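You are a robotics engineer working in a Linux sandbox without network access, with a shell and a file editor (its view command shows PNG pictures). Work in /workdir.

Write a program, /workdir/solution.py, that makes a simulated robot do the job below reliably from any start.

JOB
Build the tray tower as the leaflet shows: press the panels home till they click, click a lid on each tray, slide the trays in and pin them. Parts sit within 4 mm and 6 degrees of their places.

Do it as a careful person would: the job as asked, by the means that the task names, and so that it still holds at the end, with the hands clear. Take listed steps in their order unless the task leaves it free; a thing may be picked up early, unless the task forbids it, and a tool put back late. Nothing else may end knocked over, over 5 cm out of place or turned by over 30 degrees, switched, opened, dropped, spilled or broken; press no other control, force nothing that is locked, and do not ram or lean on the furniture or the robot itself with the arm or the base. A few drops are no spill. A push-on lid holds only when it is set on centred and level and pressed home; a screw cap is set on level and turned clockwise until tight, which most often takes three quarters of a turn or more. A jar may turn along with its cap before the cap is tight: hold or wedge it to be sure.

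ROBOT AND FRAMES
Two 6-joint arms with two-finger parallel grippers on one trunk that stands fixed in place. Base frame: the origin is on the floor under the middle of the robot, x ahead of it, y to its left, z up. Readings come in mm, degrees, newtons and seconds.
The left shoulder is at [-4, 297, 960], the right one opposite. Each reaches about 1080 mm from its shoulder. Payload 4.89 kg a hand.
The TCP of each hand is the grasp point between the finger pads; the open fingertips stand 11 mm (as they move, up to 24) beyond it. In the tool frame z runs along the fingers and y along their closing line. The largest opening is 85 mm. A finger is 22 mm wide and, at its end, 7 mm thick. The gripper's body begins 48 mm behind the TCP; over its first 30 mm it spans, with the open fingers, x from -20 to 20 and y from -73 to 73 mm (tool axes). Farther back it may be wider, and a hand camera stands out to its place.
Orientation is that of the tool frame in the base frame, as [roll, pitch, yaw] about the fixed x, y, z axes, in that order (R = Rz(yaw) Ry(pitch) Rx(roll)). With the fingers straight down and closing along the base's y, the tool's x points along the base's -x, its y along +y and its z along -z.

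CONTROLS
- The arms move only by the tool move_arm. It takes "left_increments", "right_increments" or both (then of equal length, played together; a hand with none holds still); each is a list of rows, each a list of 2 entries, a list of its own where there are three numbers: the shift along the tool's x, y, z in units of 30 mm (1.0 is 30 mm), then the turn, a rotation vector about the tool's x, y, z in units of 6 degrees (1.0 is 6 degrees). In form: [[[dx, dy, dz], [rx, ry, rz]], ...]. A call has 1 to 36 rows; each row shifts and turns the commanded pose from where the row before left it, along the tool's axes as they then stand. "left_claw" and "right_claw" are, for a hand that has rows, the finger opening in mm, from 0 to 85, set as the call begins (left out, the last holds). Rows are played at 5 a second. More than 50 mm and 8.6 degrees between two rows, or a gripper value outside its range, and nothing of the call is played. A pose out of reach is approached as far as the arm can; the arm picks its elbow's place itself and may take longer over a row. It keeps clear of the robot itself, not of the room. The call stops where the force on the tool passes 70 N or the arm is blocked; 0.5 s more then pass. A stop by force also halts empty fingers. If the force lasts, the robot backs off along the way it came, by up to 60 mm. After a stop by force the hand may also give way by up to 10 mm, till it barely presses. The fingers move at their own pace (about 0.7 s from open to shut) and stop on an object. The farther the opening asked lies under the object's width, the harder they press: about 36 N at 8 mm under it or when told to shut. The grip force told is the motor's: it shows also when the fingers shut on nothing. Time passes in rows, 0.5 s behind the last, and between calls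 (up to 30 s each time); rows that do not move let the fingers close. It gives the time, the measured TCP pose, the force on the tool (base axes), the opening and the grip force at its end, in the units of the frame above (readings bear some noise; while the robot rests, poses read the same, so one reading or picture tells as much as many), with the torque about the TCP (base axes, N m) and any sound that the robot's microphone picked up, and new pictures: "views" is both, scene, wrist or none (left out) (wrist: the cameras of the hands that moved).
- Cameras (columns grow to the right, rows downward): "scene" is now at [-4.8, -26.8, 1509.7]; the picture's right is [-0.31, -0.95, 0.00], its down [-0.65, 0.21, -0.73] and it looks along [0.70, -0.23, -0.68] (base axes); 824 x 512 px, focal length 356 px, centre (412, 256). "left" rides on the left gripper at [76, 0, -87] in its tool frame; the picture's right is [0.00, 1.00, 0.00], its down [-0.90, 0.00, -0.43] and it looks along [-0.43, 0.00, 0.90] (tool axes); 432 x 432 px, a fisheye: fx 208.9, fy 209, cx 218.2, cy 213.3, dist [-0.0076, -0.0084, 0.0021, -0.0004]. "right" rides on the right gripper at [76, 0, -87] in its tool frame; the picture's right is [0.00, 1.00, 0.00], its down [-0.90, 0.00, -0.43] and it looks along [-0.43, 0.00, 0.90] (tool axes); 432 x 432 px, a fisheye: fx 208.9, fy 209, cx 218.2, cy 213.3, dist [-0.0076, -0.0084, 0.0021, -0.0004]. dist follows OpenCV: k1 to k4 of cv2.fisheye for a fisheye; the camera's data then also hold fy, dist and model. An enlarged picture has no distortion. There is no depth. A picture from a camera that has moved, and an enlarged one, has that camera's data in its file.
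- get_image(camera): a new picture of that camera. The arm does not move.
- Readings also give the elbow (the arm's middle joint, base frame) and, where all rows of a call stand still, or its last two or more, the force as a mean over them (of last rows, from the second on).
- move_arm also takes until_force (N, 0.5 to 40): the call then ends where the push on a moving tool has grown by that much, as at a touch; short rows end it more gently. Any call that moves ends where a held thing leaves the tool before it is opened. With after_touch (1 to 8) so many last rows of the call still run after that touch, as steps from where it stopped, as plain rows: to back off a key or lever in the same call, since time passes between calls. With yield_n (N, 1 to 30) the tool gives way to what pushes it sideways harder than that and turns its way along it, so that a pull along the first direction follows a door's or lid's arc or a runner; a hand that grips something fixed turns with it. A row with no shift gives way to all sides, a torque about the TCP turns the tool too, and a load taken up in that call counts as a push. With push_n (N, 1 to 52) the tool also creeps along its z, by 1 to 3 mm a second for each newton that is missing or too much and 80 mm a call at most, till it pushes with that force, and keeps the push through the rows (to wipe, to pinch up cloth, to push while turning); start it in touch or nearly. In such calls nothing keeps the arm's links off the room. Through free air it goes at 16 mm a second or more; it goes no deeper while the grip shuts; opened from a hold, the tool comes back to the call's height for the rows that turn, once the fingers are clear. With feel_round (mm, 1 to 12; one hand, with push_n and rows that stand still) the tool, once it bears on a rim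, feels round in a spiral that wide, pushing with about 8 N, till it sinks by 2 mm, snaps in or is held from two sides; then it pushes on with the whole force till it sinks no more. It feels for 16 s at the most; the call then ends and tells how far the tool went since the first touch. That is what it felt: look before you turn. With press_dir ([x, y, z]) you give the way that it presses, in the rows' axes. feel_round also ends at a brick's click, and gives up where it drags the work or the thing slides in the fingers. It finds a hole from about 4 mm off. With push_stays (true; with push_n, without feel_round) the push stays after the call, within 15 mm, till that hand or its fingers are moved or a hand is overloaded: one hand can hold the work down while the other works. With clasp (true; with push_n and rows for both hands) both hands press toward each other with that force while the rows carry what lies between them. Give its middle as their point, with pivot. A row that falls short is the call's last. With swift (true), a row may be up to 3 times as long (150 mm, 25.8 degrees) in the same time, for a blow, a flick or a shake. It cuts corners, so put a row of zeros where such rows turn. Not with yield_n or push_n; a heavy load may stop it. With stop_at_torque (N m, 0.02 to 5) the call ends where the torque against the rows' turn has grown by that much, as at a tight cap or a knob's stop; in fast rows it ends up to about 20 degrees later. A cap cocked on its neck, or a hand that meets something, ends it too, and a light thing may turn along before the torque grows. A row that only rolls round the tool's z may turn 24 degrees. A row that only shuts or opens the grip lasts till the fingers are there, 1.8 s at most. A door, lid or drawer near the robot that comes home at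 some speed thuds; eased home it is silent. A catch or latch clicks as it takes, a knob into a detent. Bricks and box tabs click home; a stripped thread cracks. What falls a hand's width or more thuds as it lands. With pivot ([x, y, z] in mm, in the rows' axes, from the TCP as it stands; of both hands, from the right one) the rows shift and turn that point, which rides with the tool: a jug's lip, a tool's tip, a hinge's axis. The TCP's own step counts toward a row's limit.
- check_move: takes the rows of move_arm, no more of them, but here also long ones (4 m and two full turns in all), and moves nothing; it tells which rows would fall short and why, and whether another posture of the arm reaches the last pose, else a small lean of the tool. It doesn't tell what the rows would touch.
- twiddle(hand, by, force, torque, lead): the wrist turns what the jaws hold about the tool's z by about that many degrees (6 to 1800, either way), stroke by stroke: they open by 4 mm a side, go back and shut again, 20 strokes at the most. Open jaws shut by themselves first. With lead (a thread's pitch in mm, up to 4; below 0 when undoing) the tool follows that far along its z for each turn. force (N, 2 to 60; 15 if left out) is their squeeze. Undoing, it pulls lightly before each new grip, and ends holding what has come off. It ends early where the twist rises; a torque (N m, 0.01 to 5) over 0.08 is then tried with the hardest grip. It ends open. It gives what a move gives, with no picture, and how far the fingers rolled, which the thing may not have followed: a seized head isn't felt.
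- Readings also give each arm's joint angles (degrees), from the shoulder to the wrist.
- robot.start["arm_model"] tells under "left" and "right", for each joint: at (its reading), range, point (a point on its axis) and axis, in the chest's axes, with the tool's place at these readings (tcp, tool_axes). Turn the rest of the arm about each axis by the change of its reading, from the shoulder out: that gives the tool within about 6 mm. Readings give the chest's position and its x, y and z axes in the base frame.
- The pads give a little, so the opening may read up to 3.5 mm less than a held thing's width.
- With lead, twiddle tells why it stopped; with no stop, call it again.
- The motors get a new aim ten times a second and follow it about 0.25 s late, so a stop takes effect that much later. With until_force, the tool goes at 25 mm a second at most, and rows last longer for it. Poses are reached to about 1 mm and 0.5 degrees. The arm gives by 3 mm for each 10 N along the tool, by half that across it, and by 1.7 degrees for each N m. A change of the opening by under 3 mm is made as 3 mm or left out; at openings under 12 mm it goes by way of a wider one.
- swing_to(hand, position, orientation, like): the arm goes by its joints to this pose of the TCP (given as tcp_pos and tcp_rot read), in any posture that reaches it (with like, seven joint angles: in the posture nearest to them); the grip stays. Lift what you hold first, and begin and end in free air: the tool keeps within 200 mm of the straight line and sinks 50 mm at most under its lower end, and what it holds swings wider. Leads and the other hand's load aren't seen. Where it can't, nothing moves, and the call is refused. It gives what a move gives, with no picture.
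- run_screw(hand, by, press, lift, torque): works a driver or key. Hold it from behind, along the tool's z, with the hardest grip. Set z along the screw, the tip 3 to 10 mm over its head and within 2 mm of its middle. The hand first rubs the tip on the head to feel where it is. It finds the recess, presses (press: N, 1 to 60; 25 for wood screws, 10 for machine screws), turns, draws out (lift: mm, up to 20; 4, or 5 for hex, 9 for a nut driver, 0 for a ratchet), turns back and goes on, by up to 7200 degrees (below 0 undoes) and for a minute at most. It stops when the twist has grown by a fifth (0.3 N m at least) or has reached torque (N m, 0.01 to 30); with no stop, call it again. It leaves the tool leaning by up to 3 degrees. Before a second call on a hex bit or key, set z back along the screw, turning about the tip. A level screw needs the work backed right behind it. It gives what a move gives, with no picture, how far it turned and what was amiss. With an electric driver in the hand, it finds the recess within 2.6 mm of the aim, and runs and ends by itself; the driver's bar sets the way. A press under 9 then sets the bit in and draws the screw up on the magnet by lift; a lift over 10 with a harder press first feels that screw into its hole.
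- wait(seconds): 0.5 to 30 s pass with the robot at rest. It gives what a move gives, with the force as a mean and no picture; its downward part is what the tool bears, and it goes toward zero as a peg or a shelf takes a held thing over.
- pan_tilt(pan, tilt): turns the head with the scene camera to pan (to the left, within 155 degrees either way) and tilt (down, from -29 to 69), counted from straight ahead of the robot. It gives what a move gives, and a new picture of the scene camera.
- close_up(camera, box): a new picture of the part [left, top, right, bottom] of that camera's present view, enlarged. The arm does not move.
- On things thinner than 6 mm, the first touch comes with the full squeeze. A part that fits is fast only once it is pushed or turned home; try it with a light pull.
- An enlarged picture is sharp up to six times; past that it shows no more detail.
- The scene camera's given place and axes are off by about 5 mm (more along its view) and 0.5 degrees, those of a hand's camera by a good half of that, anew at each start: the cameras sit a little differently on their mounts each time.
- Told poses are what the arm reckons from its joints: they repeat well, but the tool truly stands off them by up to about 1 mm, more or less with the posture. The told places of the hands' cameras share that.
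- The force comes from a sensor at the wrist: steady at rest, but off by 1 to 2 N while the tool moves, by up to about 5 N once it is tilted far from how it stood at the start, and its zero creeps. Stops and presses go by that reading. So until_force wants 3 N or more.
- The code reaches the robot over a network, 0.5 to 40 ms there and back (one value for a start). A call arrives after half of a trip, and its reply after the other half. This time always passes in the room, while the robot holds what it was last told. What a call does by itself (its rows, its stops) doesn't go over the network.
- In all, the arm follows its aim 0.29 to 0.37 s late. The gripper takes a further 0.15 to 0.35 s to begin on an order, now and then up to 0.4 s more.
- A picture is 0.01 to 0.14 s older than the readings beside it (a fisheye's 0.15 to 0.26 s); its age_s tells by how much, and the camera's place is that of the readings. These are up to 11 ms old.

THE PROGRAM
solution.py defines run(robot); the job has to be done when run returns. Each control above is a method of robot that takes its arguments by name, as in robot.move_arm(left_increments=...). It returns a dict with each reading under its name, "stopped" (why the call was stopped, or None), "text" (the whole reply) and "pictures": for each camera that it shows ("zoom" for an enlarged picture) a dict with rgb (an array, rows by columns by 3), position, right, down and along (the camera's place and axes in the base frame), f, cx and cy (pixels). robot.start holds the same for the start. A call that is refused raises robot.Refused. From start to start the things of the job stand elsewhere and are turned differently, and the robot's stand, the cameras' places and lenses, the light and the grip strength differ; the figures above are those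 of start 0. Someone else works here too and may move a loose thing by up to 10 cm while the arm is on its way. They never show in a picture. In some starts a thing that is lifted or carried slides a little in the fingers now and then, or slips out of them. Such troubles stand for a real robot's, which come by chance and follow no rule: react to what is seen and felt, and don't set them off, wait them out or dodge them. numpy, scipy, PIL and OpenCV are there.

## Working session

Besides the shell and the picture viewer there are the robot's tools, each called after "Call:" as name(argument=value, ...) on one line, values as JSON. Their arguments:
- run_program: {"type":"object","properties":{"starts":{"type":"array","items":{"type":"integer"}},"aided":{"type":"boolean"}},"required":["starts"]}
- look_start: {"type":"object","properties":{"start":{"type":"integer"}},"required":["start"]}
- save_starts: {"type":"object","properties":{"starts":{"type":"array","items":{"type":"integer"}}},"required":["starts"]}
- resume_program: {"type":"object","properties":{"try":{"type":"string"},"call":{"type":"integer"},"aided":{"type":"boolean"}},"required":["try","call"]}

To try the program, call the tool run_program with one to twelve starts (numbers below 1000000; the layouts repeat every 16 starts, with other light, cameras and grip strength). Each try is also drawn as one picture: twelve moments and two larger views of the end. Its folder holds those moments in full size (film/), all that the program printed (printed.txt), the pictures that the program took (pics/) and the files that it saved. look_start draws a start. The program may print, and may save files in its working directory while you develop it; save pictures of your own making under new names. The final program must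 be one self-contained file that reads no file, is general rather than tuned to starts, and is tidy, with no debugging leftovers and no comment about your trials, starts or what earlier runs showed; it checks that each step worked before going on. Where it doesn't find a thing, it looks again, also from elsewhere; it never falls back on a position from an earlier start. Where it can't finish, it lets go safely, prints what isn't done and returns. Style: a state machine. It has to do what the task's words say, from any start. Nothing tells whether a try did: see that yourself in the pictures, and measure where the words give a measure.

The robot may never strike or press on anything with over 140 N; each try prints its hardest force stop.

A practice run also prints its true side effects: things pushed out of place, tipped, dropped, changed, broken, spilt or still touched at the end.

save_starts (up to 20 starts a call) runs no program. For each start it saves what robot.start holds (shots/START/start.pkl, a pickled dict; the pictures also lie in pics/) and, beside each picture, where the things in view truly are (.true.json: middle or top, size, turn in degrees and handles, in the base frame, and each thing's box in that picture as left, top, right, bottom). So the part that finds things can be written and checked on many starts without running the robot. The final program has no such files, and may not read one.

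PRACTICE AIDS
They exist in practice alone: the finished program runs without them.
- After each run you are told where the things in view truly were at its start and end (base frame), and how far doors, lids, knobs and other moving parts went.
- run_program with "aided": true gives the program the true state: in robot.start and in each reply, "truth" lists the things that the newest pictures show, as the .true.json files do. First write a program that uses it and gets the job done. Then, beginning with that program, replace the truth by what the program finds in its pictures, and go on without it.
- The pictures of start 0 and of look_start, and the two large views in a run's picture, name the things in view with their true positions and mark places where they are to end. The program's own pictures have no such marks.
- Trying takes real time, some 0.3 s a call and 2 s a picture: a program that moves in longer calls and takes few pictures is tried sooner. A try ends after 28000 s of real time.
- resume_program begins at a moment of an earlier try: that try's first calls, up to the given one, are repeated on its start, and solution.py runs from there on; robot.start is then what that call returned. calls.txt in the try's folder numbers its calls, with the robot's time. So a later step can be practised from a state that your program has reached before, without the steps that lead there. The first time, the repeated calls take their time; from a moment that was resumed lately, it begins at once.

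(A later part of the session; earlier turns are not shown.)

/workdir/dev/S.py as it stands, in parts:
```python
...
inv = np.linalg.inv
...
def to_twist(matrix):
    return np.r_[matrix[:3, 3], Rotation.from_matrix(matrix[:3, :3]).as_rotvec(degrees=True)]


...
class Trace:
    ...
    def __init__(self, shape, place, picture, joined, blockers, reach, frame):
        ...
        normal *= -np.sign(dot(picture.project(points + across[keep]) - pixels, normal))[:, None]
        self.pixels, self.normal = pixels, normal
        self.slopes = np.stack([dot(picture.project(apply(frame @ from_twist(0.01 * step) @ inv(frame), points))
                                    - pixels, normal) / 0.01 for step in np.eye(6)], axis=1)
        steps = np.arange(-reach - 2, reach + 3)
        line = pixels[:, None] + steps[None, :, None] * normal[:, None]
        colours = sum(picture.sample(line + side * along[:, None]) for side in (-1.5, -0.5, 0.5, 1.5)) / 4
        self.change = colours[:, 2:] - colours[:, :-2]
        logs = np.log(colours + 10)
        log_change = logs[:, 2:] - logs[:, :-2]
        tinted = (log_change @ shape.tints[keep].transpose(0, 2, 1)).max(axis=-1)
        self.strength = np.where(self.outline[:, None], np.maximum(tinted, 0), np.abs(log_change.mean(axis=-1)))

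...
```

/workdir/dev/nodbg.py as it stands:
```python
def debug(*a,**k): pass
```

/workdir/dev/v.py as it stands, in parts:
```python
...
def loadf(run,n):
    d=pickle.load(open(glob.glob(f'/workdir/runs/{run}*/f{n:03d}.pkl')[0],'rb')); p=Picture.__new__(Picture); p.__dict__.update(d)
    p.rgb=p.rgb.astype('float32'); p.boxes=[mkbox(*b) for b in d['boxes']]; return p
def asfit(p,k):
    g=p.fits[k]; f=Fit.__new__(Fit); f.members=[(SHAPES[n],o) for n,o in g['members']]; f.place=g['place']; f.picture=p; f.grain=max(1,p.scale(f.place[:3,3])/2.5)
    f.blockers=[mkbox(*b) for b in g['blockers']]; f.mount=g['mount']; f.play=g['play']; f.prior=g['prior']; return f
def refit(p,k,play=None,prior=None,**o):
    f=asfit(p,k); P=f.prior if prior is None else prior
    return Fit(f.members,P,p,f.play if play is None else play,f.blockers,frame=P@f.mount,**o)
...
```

```bash
cd /workdir; cat src/f_motion.py
```

```text
# ---------------------------------------------------------------- what is where, and moving among it

class Setback(Exception):
    """A step did not go as planned."""


class NoWay(Setback):
    """A hand has no clear way to a pose; it has not moved."""


class Thing:
    """A part. It stands by itself, or rides on its parent: another part or a hand."""

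    def __init__(self, name, kind=None):
        self.name, self.kind = name, kind or name
        self.shape = SHAPES[self.kind]
        self.parent, self.offset, self.children = None, None, []
        self.doubt = 0.0     # how far its place may be off
        self.last = None     # where it stood before it went missing
        self.fitted = False  # it has been checked in its final seat

    @property
    def place(self):
        return self.offset if self.parent is None else self.parent.place @ self.offset

    @property
    def root(self):
        return self.parent.root if isinstance(self.parent, Thing) else self

    @property
    def known(self):
        return self.root.offset is not None

    def put(self, offset, parent=None):
        if isinstance(self.parent, Thing):
            self.parent.children.remove(self)
        self.parent, self.offset = parent, None if offset is None else squared(offset)
        if isinstance(parent, Thing):
            parent.children.append(self)

    def go_missing(self):
        self.last = levelled(self.place)
        self.put(None)

    @contextmanager
    def imagined(self, offset, parent=None):
        before = self.offset, self.parent
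        self.put(offset, parent)
        try:
            yield
        finally:
            self.put(*before)

    def family(self):
        return [self] + [thing for child in self.children for thing in child.family()]

    def members(self):
        """The shapes of this part and of all that rides on it, with their poses in its frame."""
        return [(self.shape, EYE)] + [(shape, child.offset @ offset)
                                      for child in self.children for shape, offset in child.members()]

    def wire(self):
        return np.vstack([apply(offset, shape.wire) for shape, offset in self.members()])

    def boxes(self, grow=0.0):
        return placed_boxes(self.shape, self.place.tobytes(), grow)


@lru_cache(maxsize=500)
def placed_boxes(shape, place, grow):
    return [box.placed(np.frombuffer(place).reshape(4, 4), grow) for box in shape.boxes]


class Room:
    """The table with the wall at its right edge, and the things on it."""

    def __init__(self, things):
        self.table = Thing("table")
        self.things = things
        self.bumps = []   # tool poses at which a travelling hand met something

    def standing(self):
        """The things that stand on the table by themselves."""
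        return [thing for thing in self.things if thing.parent is None and thing.known]

    def missing(self):
        return [thing for thing in self.things if thing.parent is None and not thing.known]

    def boxes(self, without=(), grow=0.0):
        return [box for thing in self.things if thing.known and thing not in without for box in thing.boxes(grow)]

    def keep_out(self):
        """The next table and the back of this one; all of it, as long as something tall has not been found."""
        depth, width = TABLE_SIZE
        zones = [Box((0, depth), (width + 15, 2 * width), (-20, 150)), Box((depth - 40, depth), (0, 2 * width), (0, 900))]
        missing = {thing.kind for thing in self.missing()}
        if missing & {"rack", "block", "base"}:
            zones.append(Box((0, depth), (0, width), (-20, 185)))
        if "leaflet" in missing:
            zones.append(Box((430, depth), (150, width), (0, 280)))
        return [zone.placed(self.table.place) for zone in zones]

    def margins(self, hand, tools, gap, load=None, ignore=(), beside=(), zones=True):
        """For each tool pose, the room to spare before the arm, the hand or its load meets a limit.

        load is a thing with its pose in the tool frame. Things in ignore count for nothing; those in beside
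        are worked on: the pads and the load may touch them, and the rest of the hand may come close.
        """
        tools = np.asarray(tools)
        joints, spare, balls = hand.arm.solve(tools)
        low, high = hand.arm.limits.T
        centres, radii = balls[..., :3], balls[0, :, 3]
        to_table = inv(self.table.place)
        on_table = apply(to_table, centres)
        margins = [3 * np.minimum(joints - low - 4, high - joints - 4).min(axis=1), spare - 7,
                   3 * (62 - np.abs(joints[:, 4] - 90)),
                   (on_table[..., 1] - radii - 7 - self.table.doubt).min(axis=1),
                   (on_table[..., 2] - radii - 12).min(axis=1),
                   (np.hypot(centres[..., 0], centres[..., 1]) - radii - 130).min(axis=1)]
        if np.min(margins) < -25:
            return np.min(margins, axis=0)

        points, slack = gripper_points(round(gap))
        touching = slack < 2
        if load:
            wire = apply(load[1], load[0].wire())
            points, slack = np.vstack([points, wire]), np.r_[slack, np.full(len(wire), 1.5)]
            touching = np.r_[touching, np.ones(len(wire), bool)]
            ignore = list(ignore) + load[0].family()
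        points = points @ tools[:, :3, :3].transpose(0, 2, 1) + tools[:, None, :3, 3]
        on_table = apply(to_table, points)
        wall = on_table[..., 1] - self.table.doubt
        margins += [np.where(touching, 4 * wall, wall - 8).min(axis=1),
                    np.where(touching, 10 * on_table[..., 2] + 35, 4 * (on_table[..., 2] - slack)).min(axis=1)]

        other = hand.other.resting_balls()
        margins += [[ball_gap(some, other, radii) - 30 for some in centres],
                    [min(ball_gap(some[::7], other) - 30, ball_gap(some[::7], own[:24]) - 12)
                     for some, own in zip(points, balls)]]

        things = [thing for thing in self.things if thing.known and thing not in ignore]
        worked_on = Boxes(box for thing in things if thing in beside for box in thing.boxes())
        rest = Boxes([box for thing in things if thing not in beside for box in thing.boxes(thing.root.doubt)]
                     + (self.keep_out() if zones else []))
        margins += [rest.clearance(centres, radii + 12), worked_on.clearance(centres, radii + 12),
                    rest.clearance(points, slack), 4 * worked_on.clearance(points[:, ~touching], slack[~touching], 8)]
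        return np.min(margins, axis=0)

    def margin(self, *args, **options):
        return self.margins(*args, **options).min()

    def route(self, hand, start, goal, gap, load):
        """Tool poses from start to goal, clear of everything; None if there is no way."""
        ends = [self.margin(hand, [end], gap, load) for end in (start, goal)]
        if ends[1] < -3:
            return None

        def attempt(stops):
            path = [start]
            for stop in stops:
                leg = glide(hand.arm, path[-1], stop)
                if leg is None:
                    return None
                path += leg
            places = np.array(path)[:, :3, 3]
            if any(np.linalg.norm(place - bump[:3, 3]) < min(40, np.linalg.norm(place - places[0]))
                   for bump in self.bumps for place in places):
                return None
            needed = np.minimum(12, np.min([end - 1.5 + 0.1 * np.linalg.norm(places - tool[:3, 3], axis=1)
                                            for end, tool in zip(ends, (start, goal))], axis=0))
            for some in (slice(2, None, 5), slice(None)):
                if len(path[some]) and np.any(self.margins(hand, path[some], gap, load) < needed[some]):
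                    return None
            return path

        def raised(tool, height, back=0.0):
            toward = unit((hand.foot - tool[:3, 3]) * (1, 1, 0))
            return shift(*(back * toward + (0, 0, max(height - tool[2, 3], 0)))) @ tool

        def ways():
            yield [goal]
            top = max(start[2, 3], goal[2, 3])
            for back, rise in itertools.product((0, 50), (0, 25, 50, 80, 120, 170, 230)):
                yield [raised(start, top + rise, back), raised(goal, top + rise, back), goal]
            chance = np.random.default_rng(0)
            for _ in range(150):
                height = top + chance.uniform(0, 220)
                middle = (start[:3, 3] + goal[:3, 3]) / 2 + chance.uniform(-160, 160, 3)
                via = shift(middle[0], middle[1], height) @ pointing(chance.uniform(-180, 180), chance.uniform(-15, 15))
                yield [raised(start, chance.uniform(start[2, 3], height), chance.choice((0, 40))), via,
                       raised(goal, chance.uniform(goal[2, 3], height), chance.choice((0, 40))), goal]

        return next(filter(None, map(attempt, ways())), None)


def ball_gap(points, balls, radii=0.0):
    """The least distance between balls round the points and other balls (x, y, z, radius)."""
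    return ((cdist(points, balls[:, :3]) - balls[:, 3]).min(axis=1) - radii).min()


@lru_cache(maxsize=None)
def gripper_points(gap):
    """Points on the gripper, and the distance that each is to keep from things."""
    wires = [box.wire(8 if i < 2 else 16) for i, box in enumerate(gripper_boxes(gap))]
    return np.vstack(wires), np.hstack([np.full(len(wire), 1.5 if i < 2 else 4.0) for i, wire in enumerate(wires)])


def line(start, goal, step):
    """Evenly spaced poses on the straight way, without the start."""
    spin = Rotation.from_matrix(start[:3, :3].T @ goal[:3, :3]).as_rotvec(degrees=True)
    way = goal[:3, 3] - start[:3, 3]
    count = int(max(1, np.ceil(max(np.linalg.norm(way) / step, np.linalg.norm(spin) / min(step, 7)))))
    return [shift(*(way * share)) @ start @ from_twist(np.r_[0, 0, 0, spin * share])
            for share in np.arange(1, count + 1) / count]


def glide(arm, start, goal):
    """Poses on the straight way that ease in and out, rolling the way round that the wrist allows."""
    axis = np.cross(start[:3, 2], goal[:3, 2])
    swing = unit(axis) * np.degrees(np.arctan2(np.linalg.norm(axis), start[:3, 2] @ goal[:3, 2]))
    roll = heading(inv(from_twist(np.r_[0, 0, 0, swing]) @ start) @ goal)
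    way = goal[:3, 3] - start[:3, 3]
    if max(np.linalg.norm(way), abs(roll), np.linalg.norm(swing)) < 0.01:
        return []
    for total in (roll, roll - np.copysign(360, roll)):
        count = 1 + int(1.4 * max(np.linalg.norm(way) / 44, np.hypot(total, np.linalg.norm(swing)) / 8)) + 1
        time = np.arange(1, count + 1) / count
        path = [pose(from_twist(np.r_[0, 0, 0, swing * share])[:3, :3] @ start[:3, :3], start[:3, 3] + way * share)
                @ turn("z", total * share) for share in time - 0.45 * np.sin(2 * np.pi * time) / (2 * np.pi)]
        if np.abs(np.diff(arm.solve(np.array([start] + path))[0][:, 5])).max() < 90:
            return path
    return None


class Hand:
    """One arm with its gripper and camera."""

    def __init__(self, name, link, room):
        self.name, self.link, self.room = name, link, room
        start = link.robot.start
        self.arm = Arm(start["arm_model"][name], np.array(start["chest position"]))
        self.foot = self.arm.foot * self.arm.mirror
        self.lens = Picture(start["pictures"][name])
        self.correction = EYE
        self.calibrated = False
        self.aim = self.place
        self.rest, self.rest_balls = None, None
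        self.other = None
        self.load = None

    @property
    def place(self):
        reading = self.link.reading
        return pose(Rotation.from_euler("xyz", reading[self.name + "_tcp_rot"], degrees=True).as_matrix(),
                    reading[self.name + "_tcp_pos"])

    @property
    def gap(self):
        return float(np.clip(self.link.reading[self.name + "_finger_gap"], 0, OPEN))

    @property
    def force(self):
        return np.array(self.link.reading[self.name + "_ft_force"])

    def carrying(self):
        return self.load and (self.load, self.load.offset)

    def balls(self, tool):
        body = [np.r_[apply(tool, centre), radius] for centre, radius in
                (((0, 0, -10), 62), ((0, 0, -70), 78), ((80, 0, -100), 30))]
        return np.vstack([self.arm.solve(tool)[2], body])

    def resting_balls(self):
        """The room that this arm takes up while the other one works."""
        return self.balls(self.place) if self.rest is None else self.rest_balls

    def rests_at(self, tool):
        self.rest, self.rest_balls = tool, self.balls(tool)

    def play(self, path, gap=None, still=1, free=True, **options):
        """Runs through the poses. Returns why the robot stopped, or None. free: the tool touches nothing."""
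        path = list(path)
        path += [path[-1] if path else self.aim] * still
        if gap is not None:
            options[self.name + "_claw"] = float(np.clip(gap, 0, OPEN))
        stopped = None
        while path and not stopped:
            rows = []
            for tool in path[:36]:
                twist = to_twist(inv(self.aim) @ tool)
                rows.append([(twist[:3] / 30).tolist(), (twist[3:] / 6).tolist()])
                self.aim = tool
            path = path[36:]
            stopped = self.link.call("move_arm", **{self.name + "_increments": rows}, **options)["stopped"]
        distance, angle = difference(self.aim, self.place)
        if stopped or "push_n" in options or (free and (distance > 3 or angle > 1.2)):
            self.aim = self.place
        elif free:
            self.aim = self.aim @ from_twist(0.25 * to_twist(inv(self.aim) @ self.place))
        return stopped

    def slide_by(self, way, step=5.0, **options):
        """Shifts the tool in a straight line, maybe in touch with something."""
        return self.play(line(self.aim, shift(*way) @ self.aim, step), free=False, **options)

    def settle(self, goal, point):
        """Creeps up on the goal until the point, given in the tool frame, is where it belongs."""
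        self.play(line(self.aim, goal, 5))
        for _ in range(4):
            miss = apply(goal, point) - apply(self.place, point)
            if np.linalg.norm(miss[:2]) < 0.25:
                return
            self.play([shift(*(0.8 * miss)) @ self.aim], free=False)

    def travel(self, goal, gap=None):
        """Goes to the goal round everything that is known."""
        for _ in range(2):
            path = self.room.route(self, self.aim, goal, self.gap if gap is None else max(gap, self.gap), self.carrying())
            if path is None:
                raise NoWay(f"the {self.name} hand finds no clear way")
            stopped = self.play(path[1:], gap)
            if stopped:
                if not self.load or self.gap > 1:
                    self.room.bumps.append(self.place)
                raise Setback(f"the {self.name} hand was stopped on its way: {stopped}")
            distance, angle = difference(goal, self.place)
            if distance < 3 and angle < 1.5:
                return
        raise Setback(f"the {self.name} hand does not get to its goal")

    def rise(self, height):
        """Goes straight up until the hand and its load are this high over the table, if the arm reaches."""
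        lowest = min([self.aim[2, 3] - 25] + ([apply(self.load.place, self.load.wire())[:, 2].min()] if self.load else []))
        if lowest < TABLE_HEIGHT + height:
            path = line(self.aim, shift(z=TABLE_HEIGHT + height - lowest) @ self.aim, 15)
            margins = [self.room.margin(self, [tool], self.gap, ignore=self.room.things, zones=False) for tool in path]
            self.play(tool for tool, margin in itertools.takewhile(lambda pair: pair[1] > min(0, margins[0] - 2),
                                                                   zip(path, margins)))

    def face(self, point, views, bearing=None):
        """Goes to the first of the views of the point that it can reach: (yaw, pitch, distance) of the camera.

        The yaw counts from the bearing, or else from the line between the shoulder and the point.
        """
        if bearing is None:
            bearing = np.degrees(np.arctan2(point[1] - self.foot[1], point[0] - self.foot[0]))
        for yaw, pitch, distance in views:
            tool = pointing(bearing + yaw, pitch - 10.5)
            sight = tool @ CAMERA @ turn("x", 15)
            tool = shift(*(point - distance * sight[:3, 2] - sight[:3, 3])) @ tool
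            if self.room.margin(self, [tool], self.gap, self.carrying()) > 10:
                with suppress(NoWay):
                    self.travel(tool)
                    return True
        return False

    def picture(self, points=None):
        """The whole picture of this hand's camera, or an enlarged one of the points."""
        self.lens.frame = self.place @ CAMERA @ self.correction
        boxes = [box.placed(self.place, 1.5) for box in gripper_boxes(self.gap)[:-1]]
        return Picture(self.link.picture(self.name, self.lens, points), self.correction, boxes,
                       self.other.resting_balls())


class Link:
    """The calls to the robot, with its latest readings and the clicks that it has heard."""

    def __init__(self, robot):
        self.robot = robot
        self.reading = dict(robot.start)
        self.clicks = 0

    def call(self, control, **arguments):
        try:
            reply = getattr(self.robot, control)(**arguments)
        except self.robot.Refused as refusal:
            raise Setback(f"{control} was refused: {refusal}") from refusal
        self.reading.update(reply)
        self.clicks += sum(text.count("snap") + text.count("click")
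                           for text in reply["text"].splitlines() if text.startswith("heard"))
        return reply

    def picture(self, camera, view, points):
        if points is None:
            return self.call("get_image", camera=camera)["pictures"][camera]
        pixels = view.project(points)
        size = np.array(view.rgb.shape[1::-1])
        reach = size if view.bend is None else 0.85 * view.focal
        low = np.maximum(np.maximum(pixels.min(axis=0) - 5, view.middle - reach), 0)
        high = np.minimum(np.minimum(pixels.max(axis=0) + 5, view.middle + reach), size - 1)
        if np.any(high - low < 12):
            raise Setback(f"the {camera} camera does not face what it is to look at")
        return self.call("close_up", camera=camera, box=np.r_[low, high].astype(int).tolist())["pictures"]["zoom"]
```

```bash
cd /workdir; python3 - <<'E'
import re
s=open('src/c_vision.py').read()
s=s.replace("""        logs = np.log(colours + 10)
        log_change = logs[:, 2:] - logs[:, :-2]
""","""        log_change = LOGCH(self, colours)
""")
open('/tmp/c_test.py','w').write(s)
E
cat src/a_geometry.py src/b_parts.py /tmp/c_test.py src/d*.py src/e*.py src/f*.py src/g*.py src/h*.py src/i*.py dev/nodbg.py > dev/S.py
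cd dev; cat > t2.py <<'E'
from v import *
from scipy.ndimage import uniform_filter1d
def v0(self,c):
    l=np.log(c+10); return l[:,2:]-l[:,:-2]
def mk(w):
    def f(self,c): return self.change/(uniform_filter1d(c,w,axis=1,mode='nearest')[:,1:-1]+10)
    return f
def mk2(w):
    def f(self,c):
        m=uniform_filter1d(c,w,axis=1,mode='nearest')[:,1:-1]
        return self.change/(0.5*m+0.5*m.mean(-1,keepdims=True)+10)
    return f
V={'log':v0,'w5':mk(5),'w9':mk(9),'m9':mk2(9)}
for run,ns in (('014_start34',(1,6,7)),('014_start32',(5,6,7)),('013_start34',range(6,64,2))):
  for n in ns:
    p=loadf(run,n)
    for k in range(len(p.fits)):
        g=asfit(p,k)
        if p.fits[k].get('prior') is None: p.fits[k]['prior']=g.place
        out=[]
        for name,fn in V.items():
            S.LOGCH=fn; f=refit(p,k)
            out.append('%.2f/%.2f %4.1f'%(f.quality,f.agreement,np.abs(to_twist(inv(g.place)@f.place)[:3]).max()))
        if f.silhouette>=22: print(run[-2:],n,k,'%-14s'%' '.join(map(str,p.fits[k]['name']))[:14],' | '.join(out),f.silhouette)
E
python3 t2.py
```

```text
34 1 0 cal 0          1.00/1.00  0.0 | 1.00/1.00  0.0 | 1.00/1.00  0.0 | 1.00/1.00  0.0 188
34 6 0 locate rack    0.95/0.86  0.0 | 0.95/0.86  0.0 | 0.95/0.86  0.0 | 0.96/0.86  0.1 296
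34 6 1 locate block   0.98/0.99  0.0 | 0.98/0.99  0.0 | 0.96/0.98  0.0 | 0.99/0.99  0.0 83
34 6 4 locate leaflet 0.99/0.99  0.0 | 0.99/0.99  0.0 | 0.99/0.99  0.0 | 0.99/0.99  0.0 85
34 6 5 locate base    1.00/1.00  0.0 | 1.00/1.00  0.0 | 1.00/1.00  0.0 | 0.99/1.00  0.0 188
34 6 6 locate top     1.00/1.00  0.0 | 1.00/1.00  0.0 | 1.00/1.00  0.1 | 1.00/1.00  0.1 128
34 6 7 locate lid 3   1.00/1.00  0.0 | 0.98/0.98  0.2 | 0.98/0.98  0.2 | 0.98/0.98  0.2 53
34 6 8 locate table   0.98/0.98  0.0 | 0.98/0.98  0.0 | 0.98/0.98  0.2 | 0.98/0.98  0.1 102
34 7 0 locate green   0.79/0.82  0.0 | 0.74/0.77  1.8 | 0.93/0.94  2.4 | 0.99/0.99  2.5 131
34 7 1 locate yellow  0.64/0.71  0.0 | 0.64/0.71  0.4 | 0.64/0.71  0.5 | 0.68/0.74  0.4 108
34 7 2 locate red     0.80/0.82  0.0 | 0.81/0.83  0.7 | 0.82/0.84  0.7 | 0.99/0.99  1.3 131
34 7 3 locate blue    0.78/0.81  0.0 | 0.72/0.75  0.5 | 0.93/0.94  2.0 | 0.72/0.75  2.7 130
34 7 5 locate base    0.60/0.84  0.0 | 0.60/0.84  0.0 | 0.58/0.83  0.0 | 0.54/0.82  0.0 134
34 7 6 locate lid 1   1.00/1.00  0.0 | 1.00/1.00  0.0 | 1.00/1.00  0.0 | 1.00/1.00  0.0 96
34 7 7 locate lid 2   1.00/1.00  0.0 | 1.00/1.00  0.0 | 1.00/1.00  0.0 | 1.00/1.00  0.0 96
34 7 8 locate lid 3   1.00/1.00  0.0 | 1.00/1.00  0.0 | 1.00/1.00  0.0 | 1.00/1.00  0.0 71
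34 7 9 locate lid 4   1.00/1.00  0.0 | 1.00/1.00  0.0 | 1.00/1.00  0.0 | 1.00/1.00  0.0 96
34 7 10 locate table   0.90/0.90  0.0 | 0.90/0.90  0.0 | 0.90/0.90  0.0 | 0.90/0.90  0.0 137
32 5 0 cal 40         0.85/0.93  0.0 | 0.85/0.93  0.0 | 0.82/0.92  0.1 | 0.82/0.92  0.1 188
32 6 0 locate rack    0.92/0.85  0.0 | 0.92/0.85  0.0 | 0.93/0.86  0.1 | 0.95/0.86  0.1 310
32 6 1 locate block   0.99/0.99  0.0 | 0.99/0.99  0.1 | 0.99/0.99  0.1 | 0.99/0.99  0.1 99
32 6 4 locate leaflet 0.92/0.92  0.0 | 0.92/0.92  0.0 | 0.92/0.92  0.0 | 0.92/0.92  0.0 59
32 6 5 locate base    1.00/1.00  0.0 | 1.00/1.00  0.0 | 1.00/1.00  0.0 | 1.00/1.00  0.0 111
32 6 6 locate top     1.00/1.00  0.0 | 1.00/1.00  0.1 | 1.00/1.00  0.1 | 1.00/1.00  0.1 121
32 6 7 locate lid 1   1.00/1.00  0.0 | 1.00/1.00  0.0 | 1.00/1.00  0.0 | 1.00/1.00  0.0 96
32 6 8 locate lid 4   1.00/1.00  0.0 | 1.00/1.00  0.0 | 1.00/1.00  0.0 | 1.00/1.00  0.0 96
32 6 9 locate table   0.97/0.97  0.0 | 0.97/0.97  0.0 | 0.97/0.97  0.0 | 0.95/0.95  0.1 99
32 7 0 locate green   0.85/0.86  0.0 | 0.92/0.93  0.2 | 0.98/0.98  0.6 | 0.96/0.97  0.6 131
32 7 1 locate yellow  0.47/0.53  0.0 | 0.67/0.71  0.7 | 0.74/0.77  3.4 | 0.77/0.79  1.1 128
32 7 2 locate red     0.96/0.97  0.0 | 0.93/0.94  0.3 | 0.92/0.93  0.2 | 1.00/1.00  1.8 131
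32 7 3 locate blue    0.86/0.88  0.0 | 0.85/0.86  0.3 | 0.89/0.90  0.9 | 0.84/0.86  0.2 130
32 7 5 locate base    0.70/0.86  0.0 | 0.70/0.86  0.0 | 0.70/0.86  0.4 | 0.68/0.85  0.4 165
32 7 6 locate top     0.70/0.79  0.0 | 0.70/0.80  0.0 | 0.70/0.78  0.0 | 0.69/0.78  0.0 125
32 7 7 locate lid 1   1.00/1.00  0.0 | 1.00/1.00  0.0 | 1.00/1.00  0.0 | 1.00/1.00  0.0 59
32 7 8 locate lid 2   1.00/1.00  0.0 | 1.00/1.00  0.0 | 1.00/1.00  0.0 | 1.00/1.00  0.0 96
32 7 9 locate lid 3   1.00/1.00  0.0 | 1.00/1.00  0.0 | 1.00/1.00  0.0 | 1.00/1.00  0.0 96
32 7 10 locate lid 4   1.00/1.00  0.0 | 1.00/1.00  0.0 | 1.00/1.00  0.0 | 1.00/1.00  0.0 96
32 7 11 locate table   0.88/0.88  0.0 | 0.88/0.88  0.0 | 0.88/0.88  0.0 | 0.87/0.87  0.0 147
34 6 0 locate rack    0.94/0.86  0.0 | 0.94/0.86  0.0 | 0.95/0.86  0.0 | 0.95/0.86  0.1 297
34 6 1 locate block   0.96/0.98  0.4 | 0.96/0.98  0.4 | 0.96/0.98  0.4 | 0.96/0.98  0.4 83
34 6 2 locate leaflet 1.00/1.00  0.0 | 1.00/1.00  0.0 | 1.00/1.00  0.0 | 1.00/1.00  0.0 84
34 6 3 locate base    1.00/1.00  0.0 | 1.00/1.00  0.0 | 1.00/1.00  0.0 | 1.00/1.00  0.0 188
34 6 4 locate top     1.00/1.00  0.0 | 1.00/1.00  0.0 | 1.00/1.00  0.1 | 1.00/1.00  0.1 128
34 6 5 locate table   0.87/0.87 19.3 | 0.87/0.87 19.5 | 0.85/0.85 19.3 | 0.83/0.83 19.5 101
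34 8 0 locate green   0.93/0.93  0.0 | 0.92/0.92  0.9 | 0.96/0.96  2.8 | 0.83/0.83  1.1 90
34 8 1 locate red     0.92/0.93  0.1 | 0.94/0.94  0.1 | 0.91/0.92  0.1 | 0.91/0.92  0.6 125
34 8 2 locate lid 1   1.00/1.00  0.0 | 1.00/1.00  0.0 | 1.00/1.00  0.0 | 1.00/1.00  0.0 96
34 8 3 locate lid 2   1.00/1.00  0.0 | 1.00/1.00  0.0 | 1.00/1.00  0.0 | 1.00/1.00  0.0 96
34 8 4 locate lid 3   1.00/1.00  0.0 | 1.00/1.00  0.0 | 1.00/1.00  0.0 | 1.00/1.00  0.0 96
34 8 5 locate lid 4   1.00/1.00  0.0 | 1.00/1.00  0.0 | 1.00/1.00  0.0 | 1.00/1.00  0.0 96
34 8 6 locate table   0.98/0.98  0.1 | 0.98/0.98  0.0 | 0.99/0.99  0.0 | 0.99/0.99  0.3 97
34 10 0 load back      0.98/0.98  0.4 | 0.98/0.98  0.4 | 0.98/0.98  0.5 | 0.97/0.97  0.6 122
34 10 1 locate base    1.00/0.99  0.0 | 1.00/0.98  0.0 | 1.00/0.97  0.0 | 1.00/0.97  0.0 179
34 12 0 locate base    0.95/0.94  0.0 | 0.95/0.94  0.0 | 0.95/0.94  0.0 | 0.94/0.92  0.0 197
34 14 0 load purple    0.83/0.84  1.4 | 0.82/0.83  1.5 | 0.75/0.81  2.1 | 0.78/0.83  2.2 112
34 14 1 locate base    1.00/0.97  0.1 | 1.00/0.97  0.0 | 1.00/0.97  0.0 | 1.00/0.97  0.0 173
34 16 0 locate base    1.00/0.94  0.0 | 1.00/0.94  0.0 | 1.00/0.93  0.0 | 1.00/0.93  0.0 205
34 18 0 load teal      0.86/0.91  1.8 | 0.88/0.92  1.6 | 0.90/0.93  0.2 | 0.88/0.92  0.8 110
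34 18 1 locate base    0.90/0.90  0.1 | 0.83/0.88  0.2 | 0.87/0.89  0.1 | 0.87/0.90  0.1 156
34 20 0 locate base    0.99/0.90  0.0 | 0.99/0.90  0.0 | 0.99/0.90  0.0 | 0.99/0.90  0.0 185
34 22 0 load top       0.88/0.93  0.0 | 0.87/0.93  0.0 | 0.87/0.93  0.0 | 0.87/0.93  0.0 82
34 22 1 locate base    0.98/0.89  0.0 | 0.98/0.89  0.0 | 0.98/0.89  0.1 | 0.98/0.89  0.1 96
34 24 0 locate base    1.00/0.92  0.0 | 1.00/0.92  0.0 | 1.00/0.92  0.0 | 1.00/0.92  0.0 152
34 26 0 load green     0.99/0.99  0.4 | 0.99/0.99  0.4 | 0.99/0.98  0.4 | 0.99/0.98  0.4 81
34 28 0 locate lid 3   1.00/1.00  0.1 | 1.00/1.00  0.1 | 1.00/1.00  0.0 | 1.00/1.00  0.0 76
34 30 0 load lid 3     1.00/1.00  0.0 | 1.00/1.00  0.0 | 1.00/1.00  0.0 | 1.00/1.00  0.0 60
34 30 1 locate green   1.00/0.98  0.0 | 1.00/0.98  0.0 | 1.00/0.98  0.0 | 1.00/0.98  0.1 44
34 32 0 locate green   0.92/0.84  0.2 | 0.93/0.84  0.2 | 0.90/0.81  0.2 | 0.91/0.84  0.2 116
34 34 0 load green     0.97/0.89  0.0 | 0.97/0.89  0.0 | 0.93/0.89  0.0 | 0.97/0.89  0.1 29
34 36 0 locate base    1.00/0.55  0.0 | 1.00/0.55  0.0 | 1.00/0.53  0.0 | 0.99/0.53  0.0 86
34 36 1 tray [-0.14 -0 0.80/0.87  1.0 | 0.82/0.88  1.0 | 0.80/0.87  1.0 | 0.82/0.87  1.0 50
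34 38 0 load lid 2     0.98/0.98  0.0 | 0.98/0.98  0.0 | 0.98/0.98  0.0 | 0.98/0.98  0.0 64
34 38 1 locate yellow  0.98/0.99  0.1 | 0.98/0.98  0.1 | 0.98/0.99  0.1 | 0.93/0.95  0.1 60
34 40 0 locate yellow  0.98/0.98  0.2 | 0.98/0.99  0.2 | 0.98/0.99  0.2 | 0.97/0.98  0.2 122
34 42 0 load yellow    1.00/0.98  0.9 | 0.39/0.68  1.3 | 0.39/0.68  1.3 | 1.00/1.00  1.9 30
34 44 0 load yellow    0.63/0.44  9.2 | 0.63/0.44  9.3 | 0.66/0.46  9.0 | 0.56/0.40  9.4 27
34 46 0 locate rack    1.00/1.00  0.0 | 1.00/1.00  0.0 | 1.00/1.00  0.0 | 1.00/1.00  0.0 67
34 46 1 locate block   0.96/0.97  0.4 | 0.97/0.98  0.4 | 0.97/0.98  0.4 | 0.97/0.98  0.4 95
34 46 2 locate red     0.77/0.78  0.1 | 0.74/0.75  0.1 | 0.76/0.76  0.0 | 0.86/0.86  3.8 95
34 46 3 locate blue    0.90/0.91  0.0 | 0.99/0.99  0.2 | 1.00/1.00  0.2 | 1.00/1.00  0.2 129
34 46 4 locate lid 1   1.00/1.00  0.0 | 1.00/1.00  0.0 | 1.00/1.00  0.0 | 1.00/1.00  0.0 96
34 46 5 locate table   0.87/0.87  0.0 | 0.87/0.87  0.0 | 0.87/0.87  0.0 | 0.85/0.85  0.0 212
34 48 0 locate rack    0.87/0.74  0.0 | 0.87/0.74  0.0 | 0.87/0.74  0.0 | 0.87/0.75  0.0 98
34 48 1 locate block   0.99/0.99  0.2 | 0.99/0.99  0.3 | 0.98/0.99  0.3 | 0.98/0.99  0.3 86
34 48 2 locate lid 4   0.64/0.64  0.0 | 0.64/0.64  0.0 | 0.64/0.64  0.0 | 0.64/0.64  0.0 96
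34 50 0 load yellow    0.48/0.46  9.5 | 0.44/0.44  9.4 | 0.52/0.46  9.8 | 0.48/0.40 16.3 25
34 56 0 locate rack    0.95/0.84  0.3 | 0.95/0.84  0.3 | 0.95/0.84  0.3 | 0.95/0.84  0.4 107
34 56 1 locate block   0.92/0.95  0.3 | 0.92/0.95  0.3 | 0.92/0.95  0.3 | 0.92/0.95  0.3 91
34 56 2 locate lid 1   1.00/1.00  0.0 | 1.00/1.00  0.0 | 1.00/1.00  0.0 | 1.00/1.00  0.0 96
34 56 3 locate lid 4   1.00/1.00  0.0 | 1.00/1.00  0.0 | 1.00/1.00  0.0 | 1.00/1.00  0.0 96
34 58 0 locate rack    0.96/0.84  0.1 | 0.96/0.84  0.1 | 0.96/0.84  0.1 | 0.96/0.84  0.1 106
34 58 1 locate block   0.93/0.96  0.3 | 0.93/0.96  0.3 | 0.92/0.95  0.3 | 0.93/0.96  0.3 91
34 58 2 locate lid 1   1.00/1.00  0.0 | 1.00/1.00  0.0 | 1.00/1.00  0.0 | 1.00/1.00  0.0 96
34 58 3 locate lid 4   1.00/1.00  0.0 | 1.00/1.00  0.0 | 1.00/1.00  0.0 | 1.00/1.00  0.0 96
34 60 0 locate rack    0.96/0.83  0.2 | 0.96/0.83  0.3 | 0.96/0.83  0.3 | 0.96/0.83  0.2 106
34 60 1 locate block   0.89/0.93  0.2 | 0.91/0.94  0.2 | 0.90/0.94  0.2 | 0.91/0.94  0.2 91
34 60 2 locate lid 1   1.00/1.00  0.0 | 1.00/1.00  0.0 | 1.00/1.00  0.0 | 1.00/1.00  0.0 96
34 60 3 locate lid 4   1.00/1.00  0.0 | 1.00/1.00  0.0 | 1.00/1.00  0.0 | 1.00/1.00  0.0 96
34 62 0 locate rack    0.95/0.82  0.1 | 0.95/0.82  0.1 | 0.95/0.82  0.1 | 0.96/0.83  0.1 107
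34 62 1 locate block   0.90/0.94  0.3 | 0.90/0.94  0.3 | 0.91/0.94  0.2 | 0.91/0.94  0.2 91
34 62 2 locate lid 1   1.00/1.00  0.0 | 1.00/1.00  0.0 | 1.00/1.00  0.0 | 1.00/1.00  0.0 96
34 62 3 locate lid 4   1.00/1.00  0.0 | 1.00/1.00  0.0 | 1.00/1.00  0.0 | 1.00/1.00  0.0 96
```

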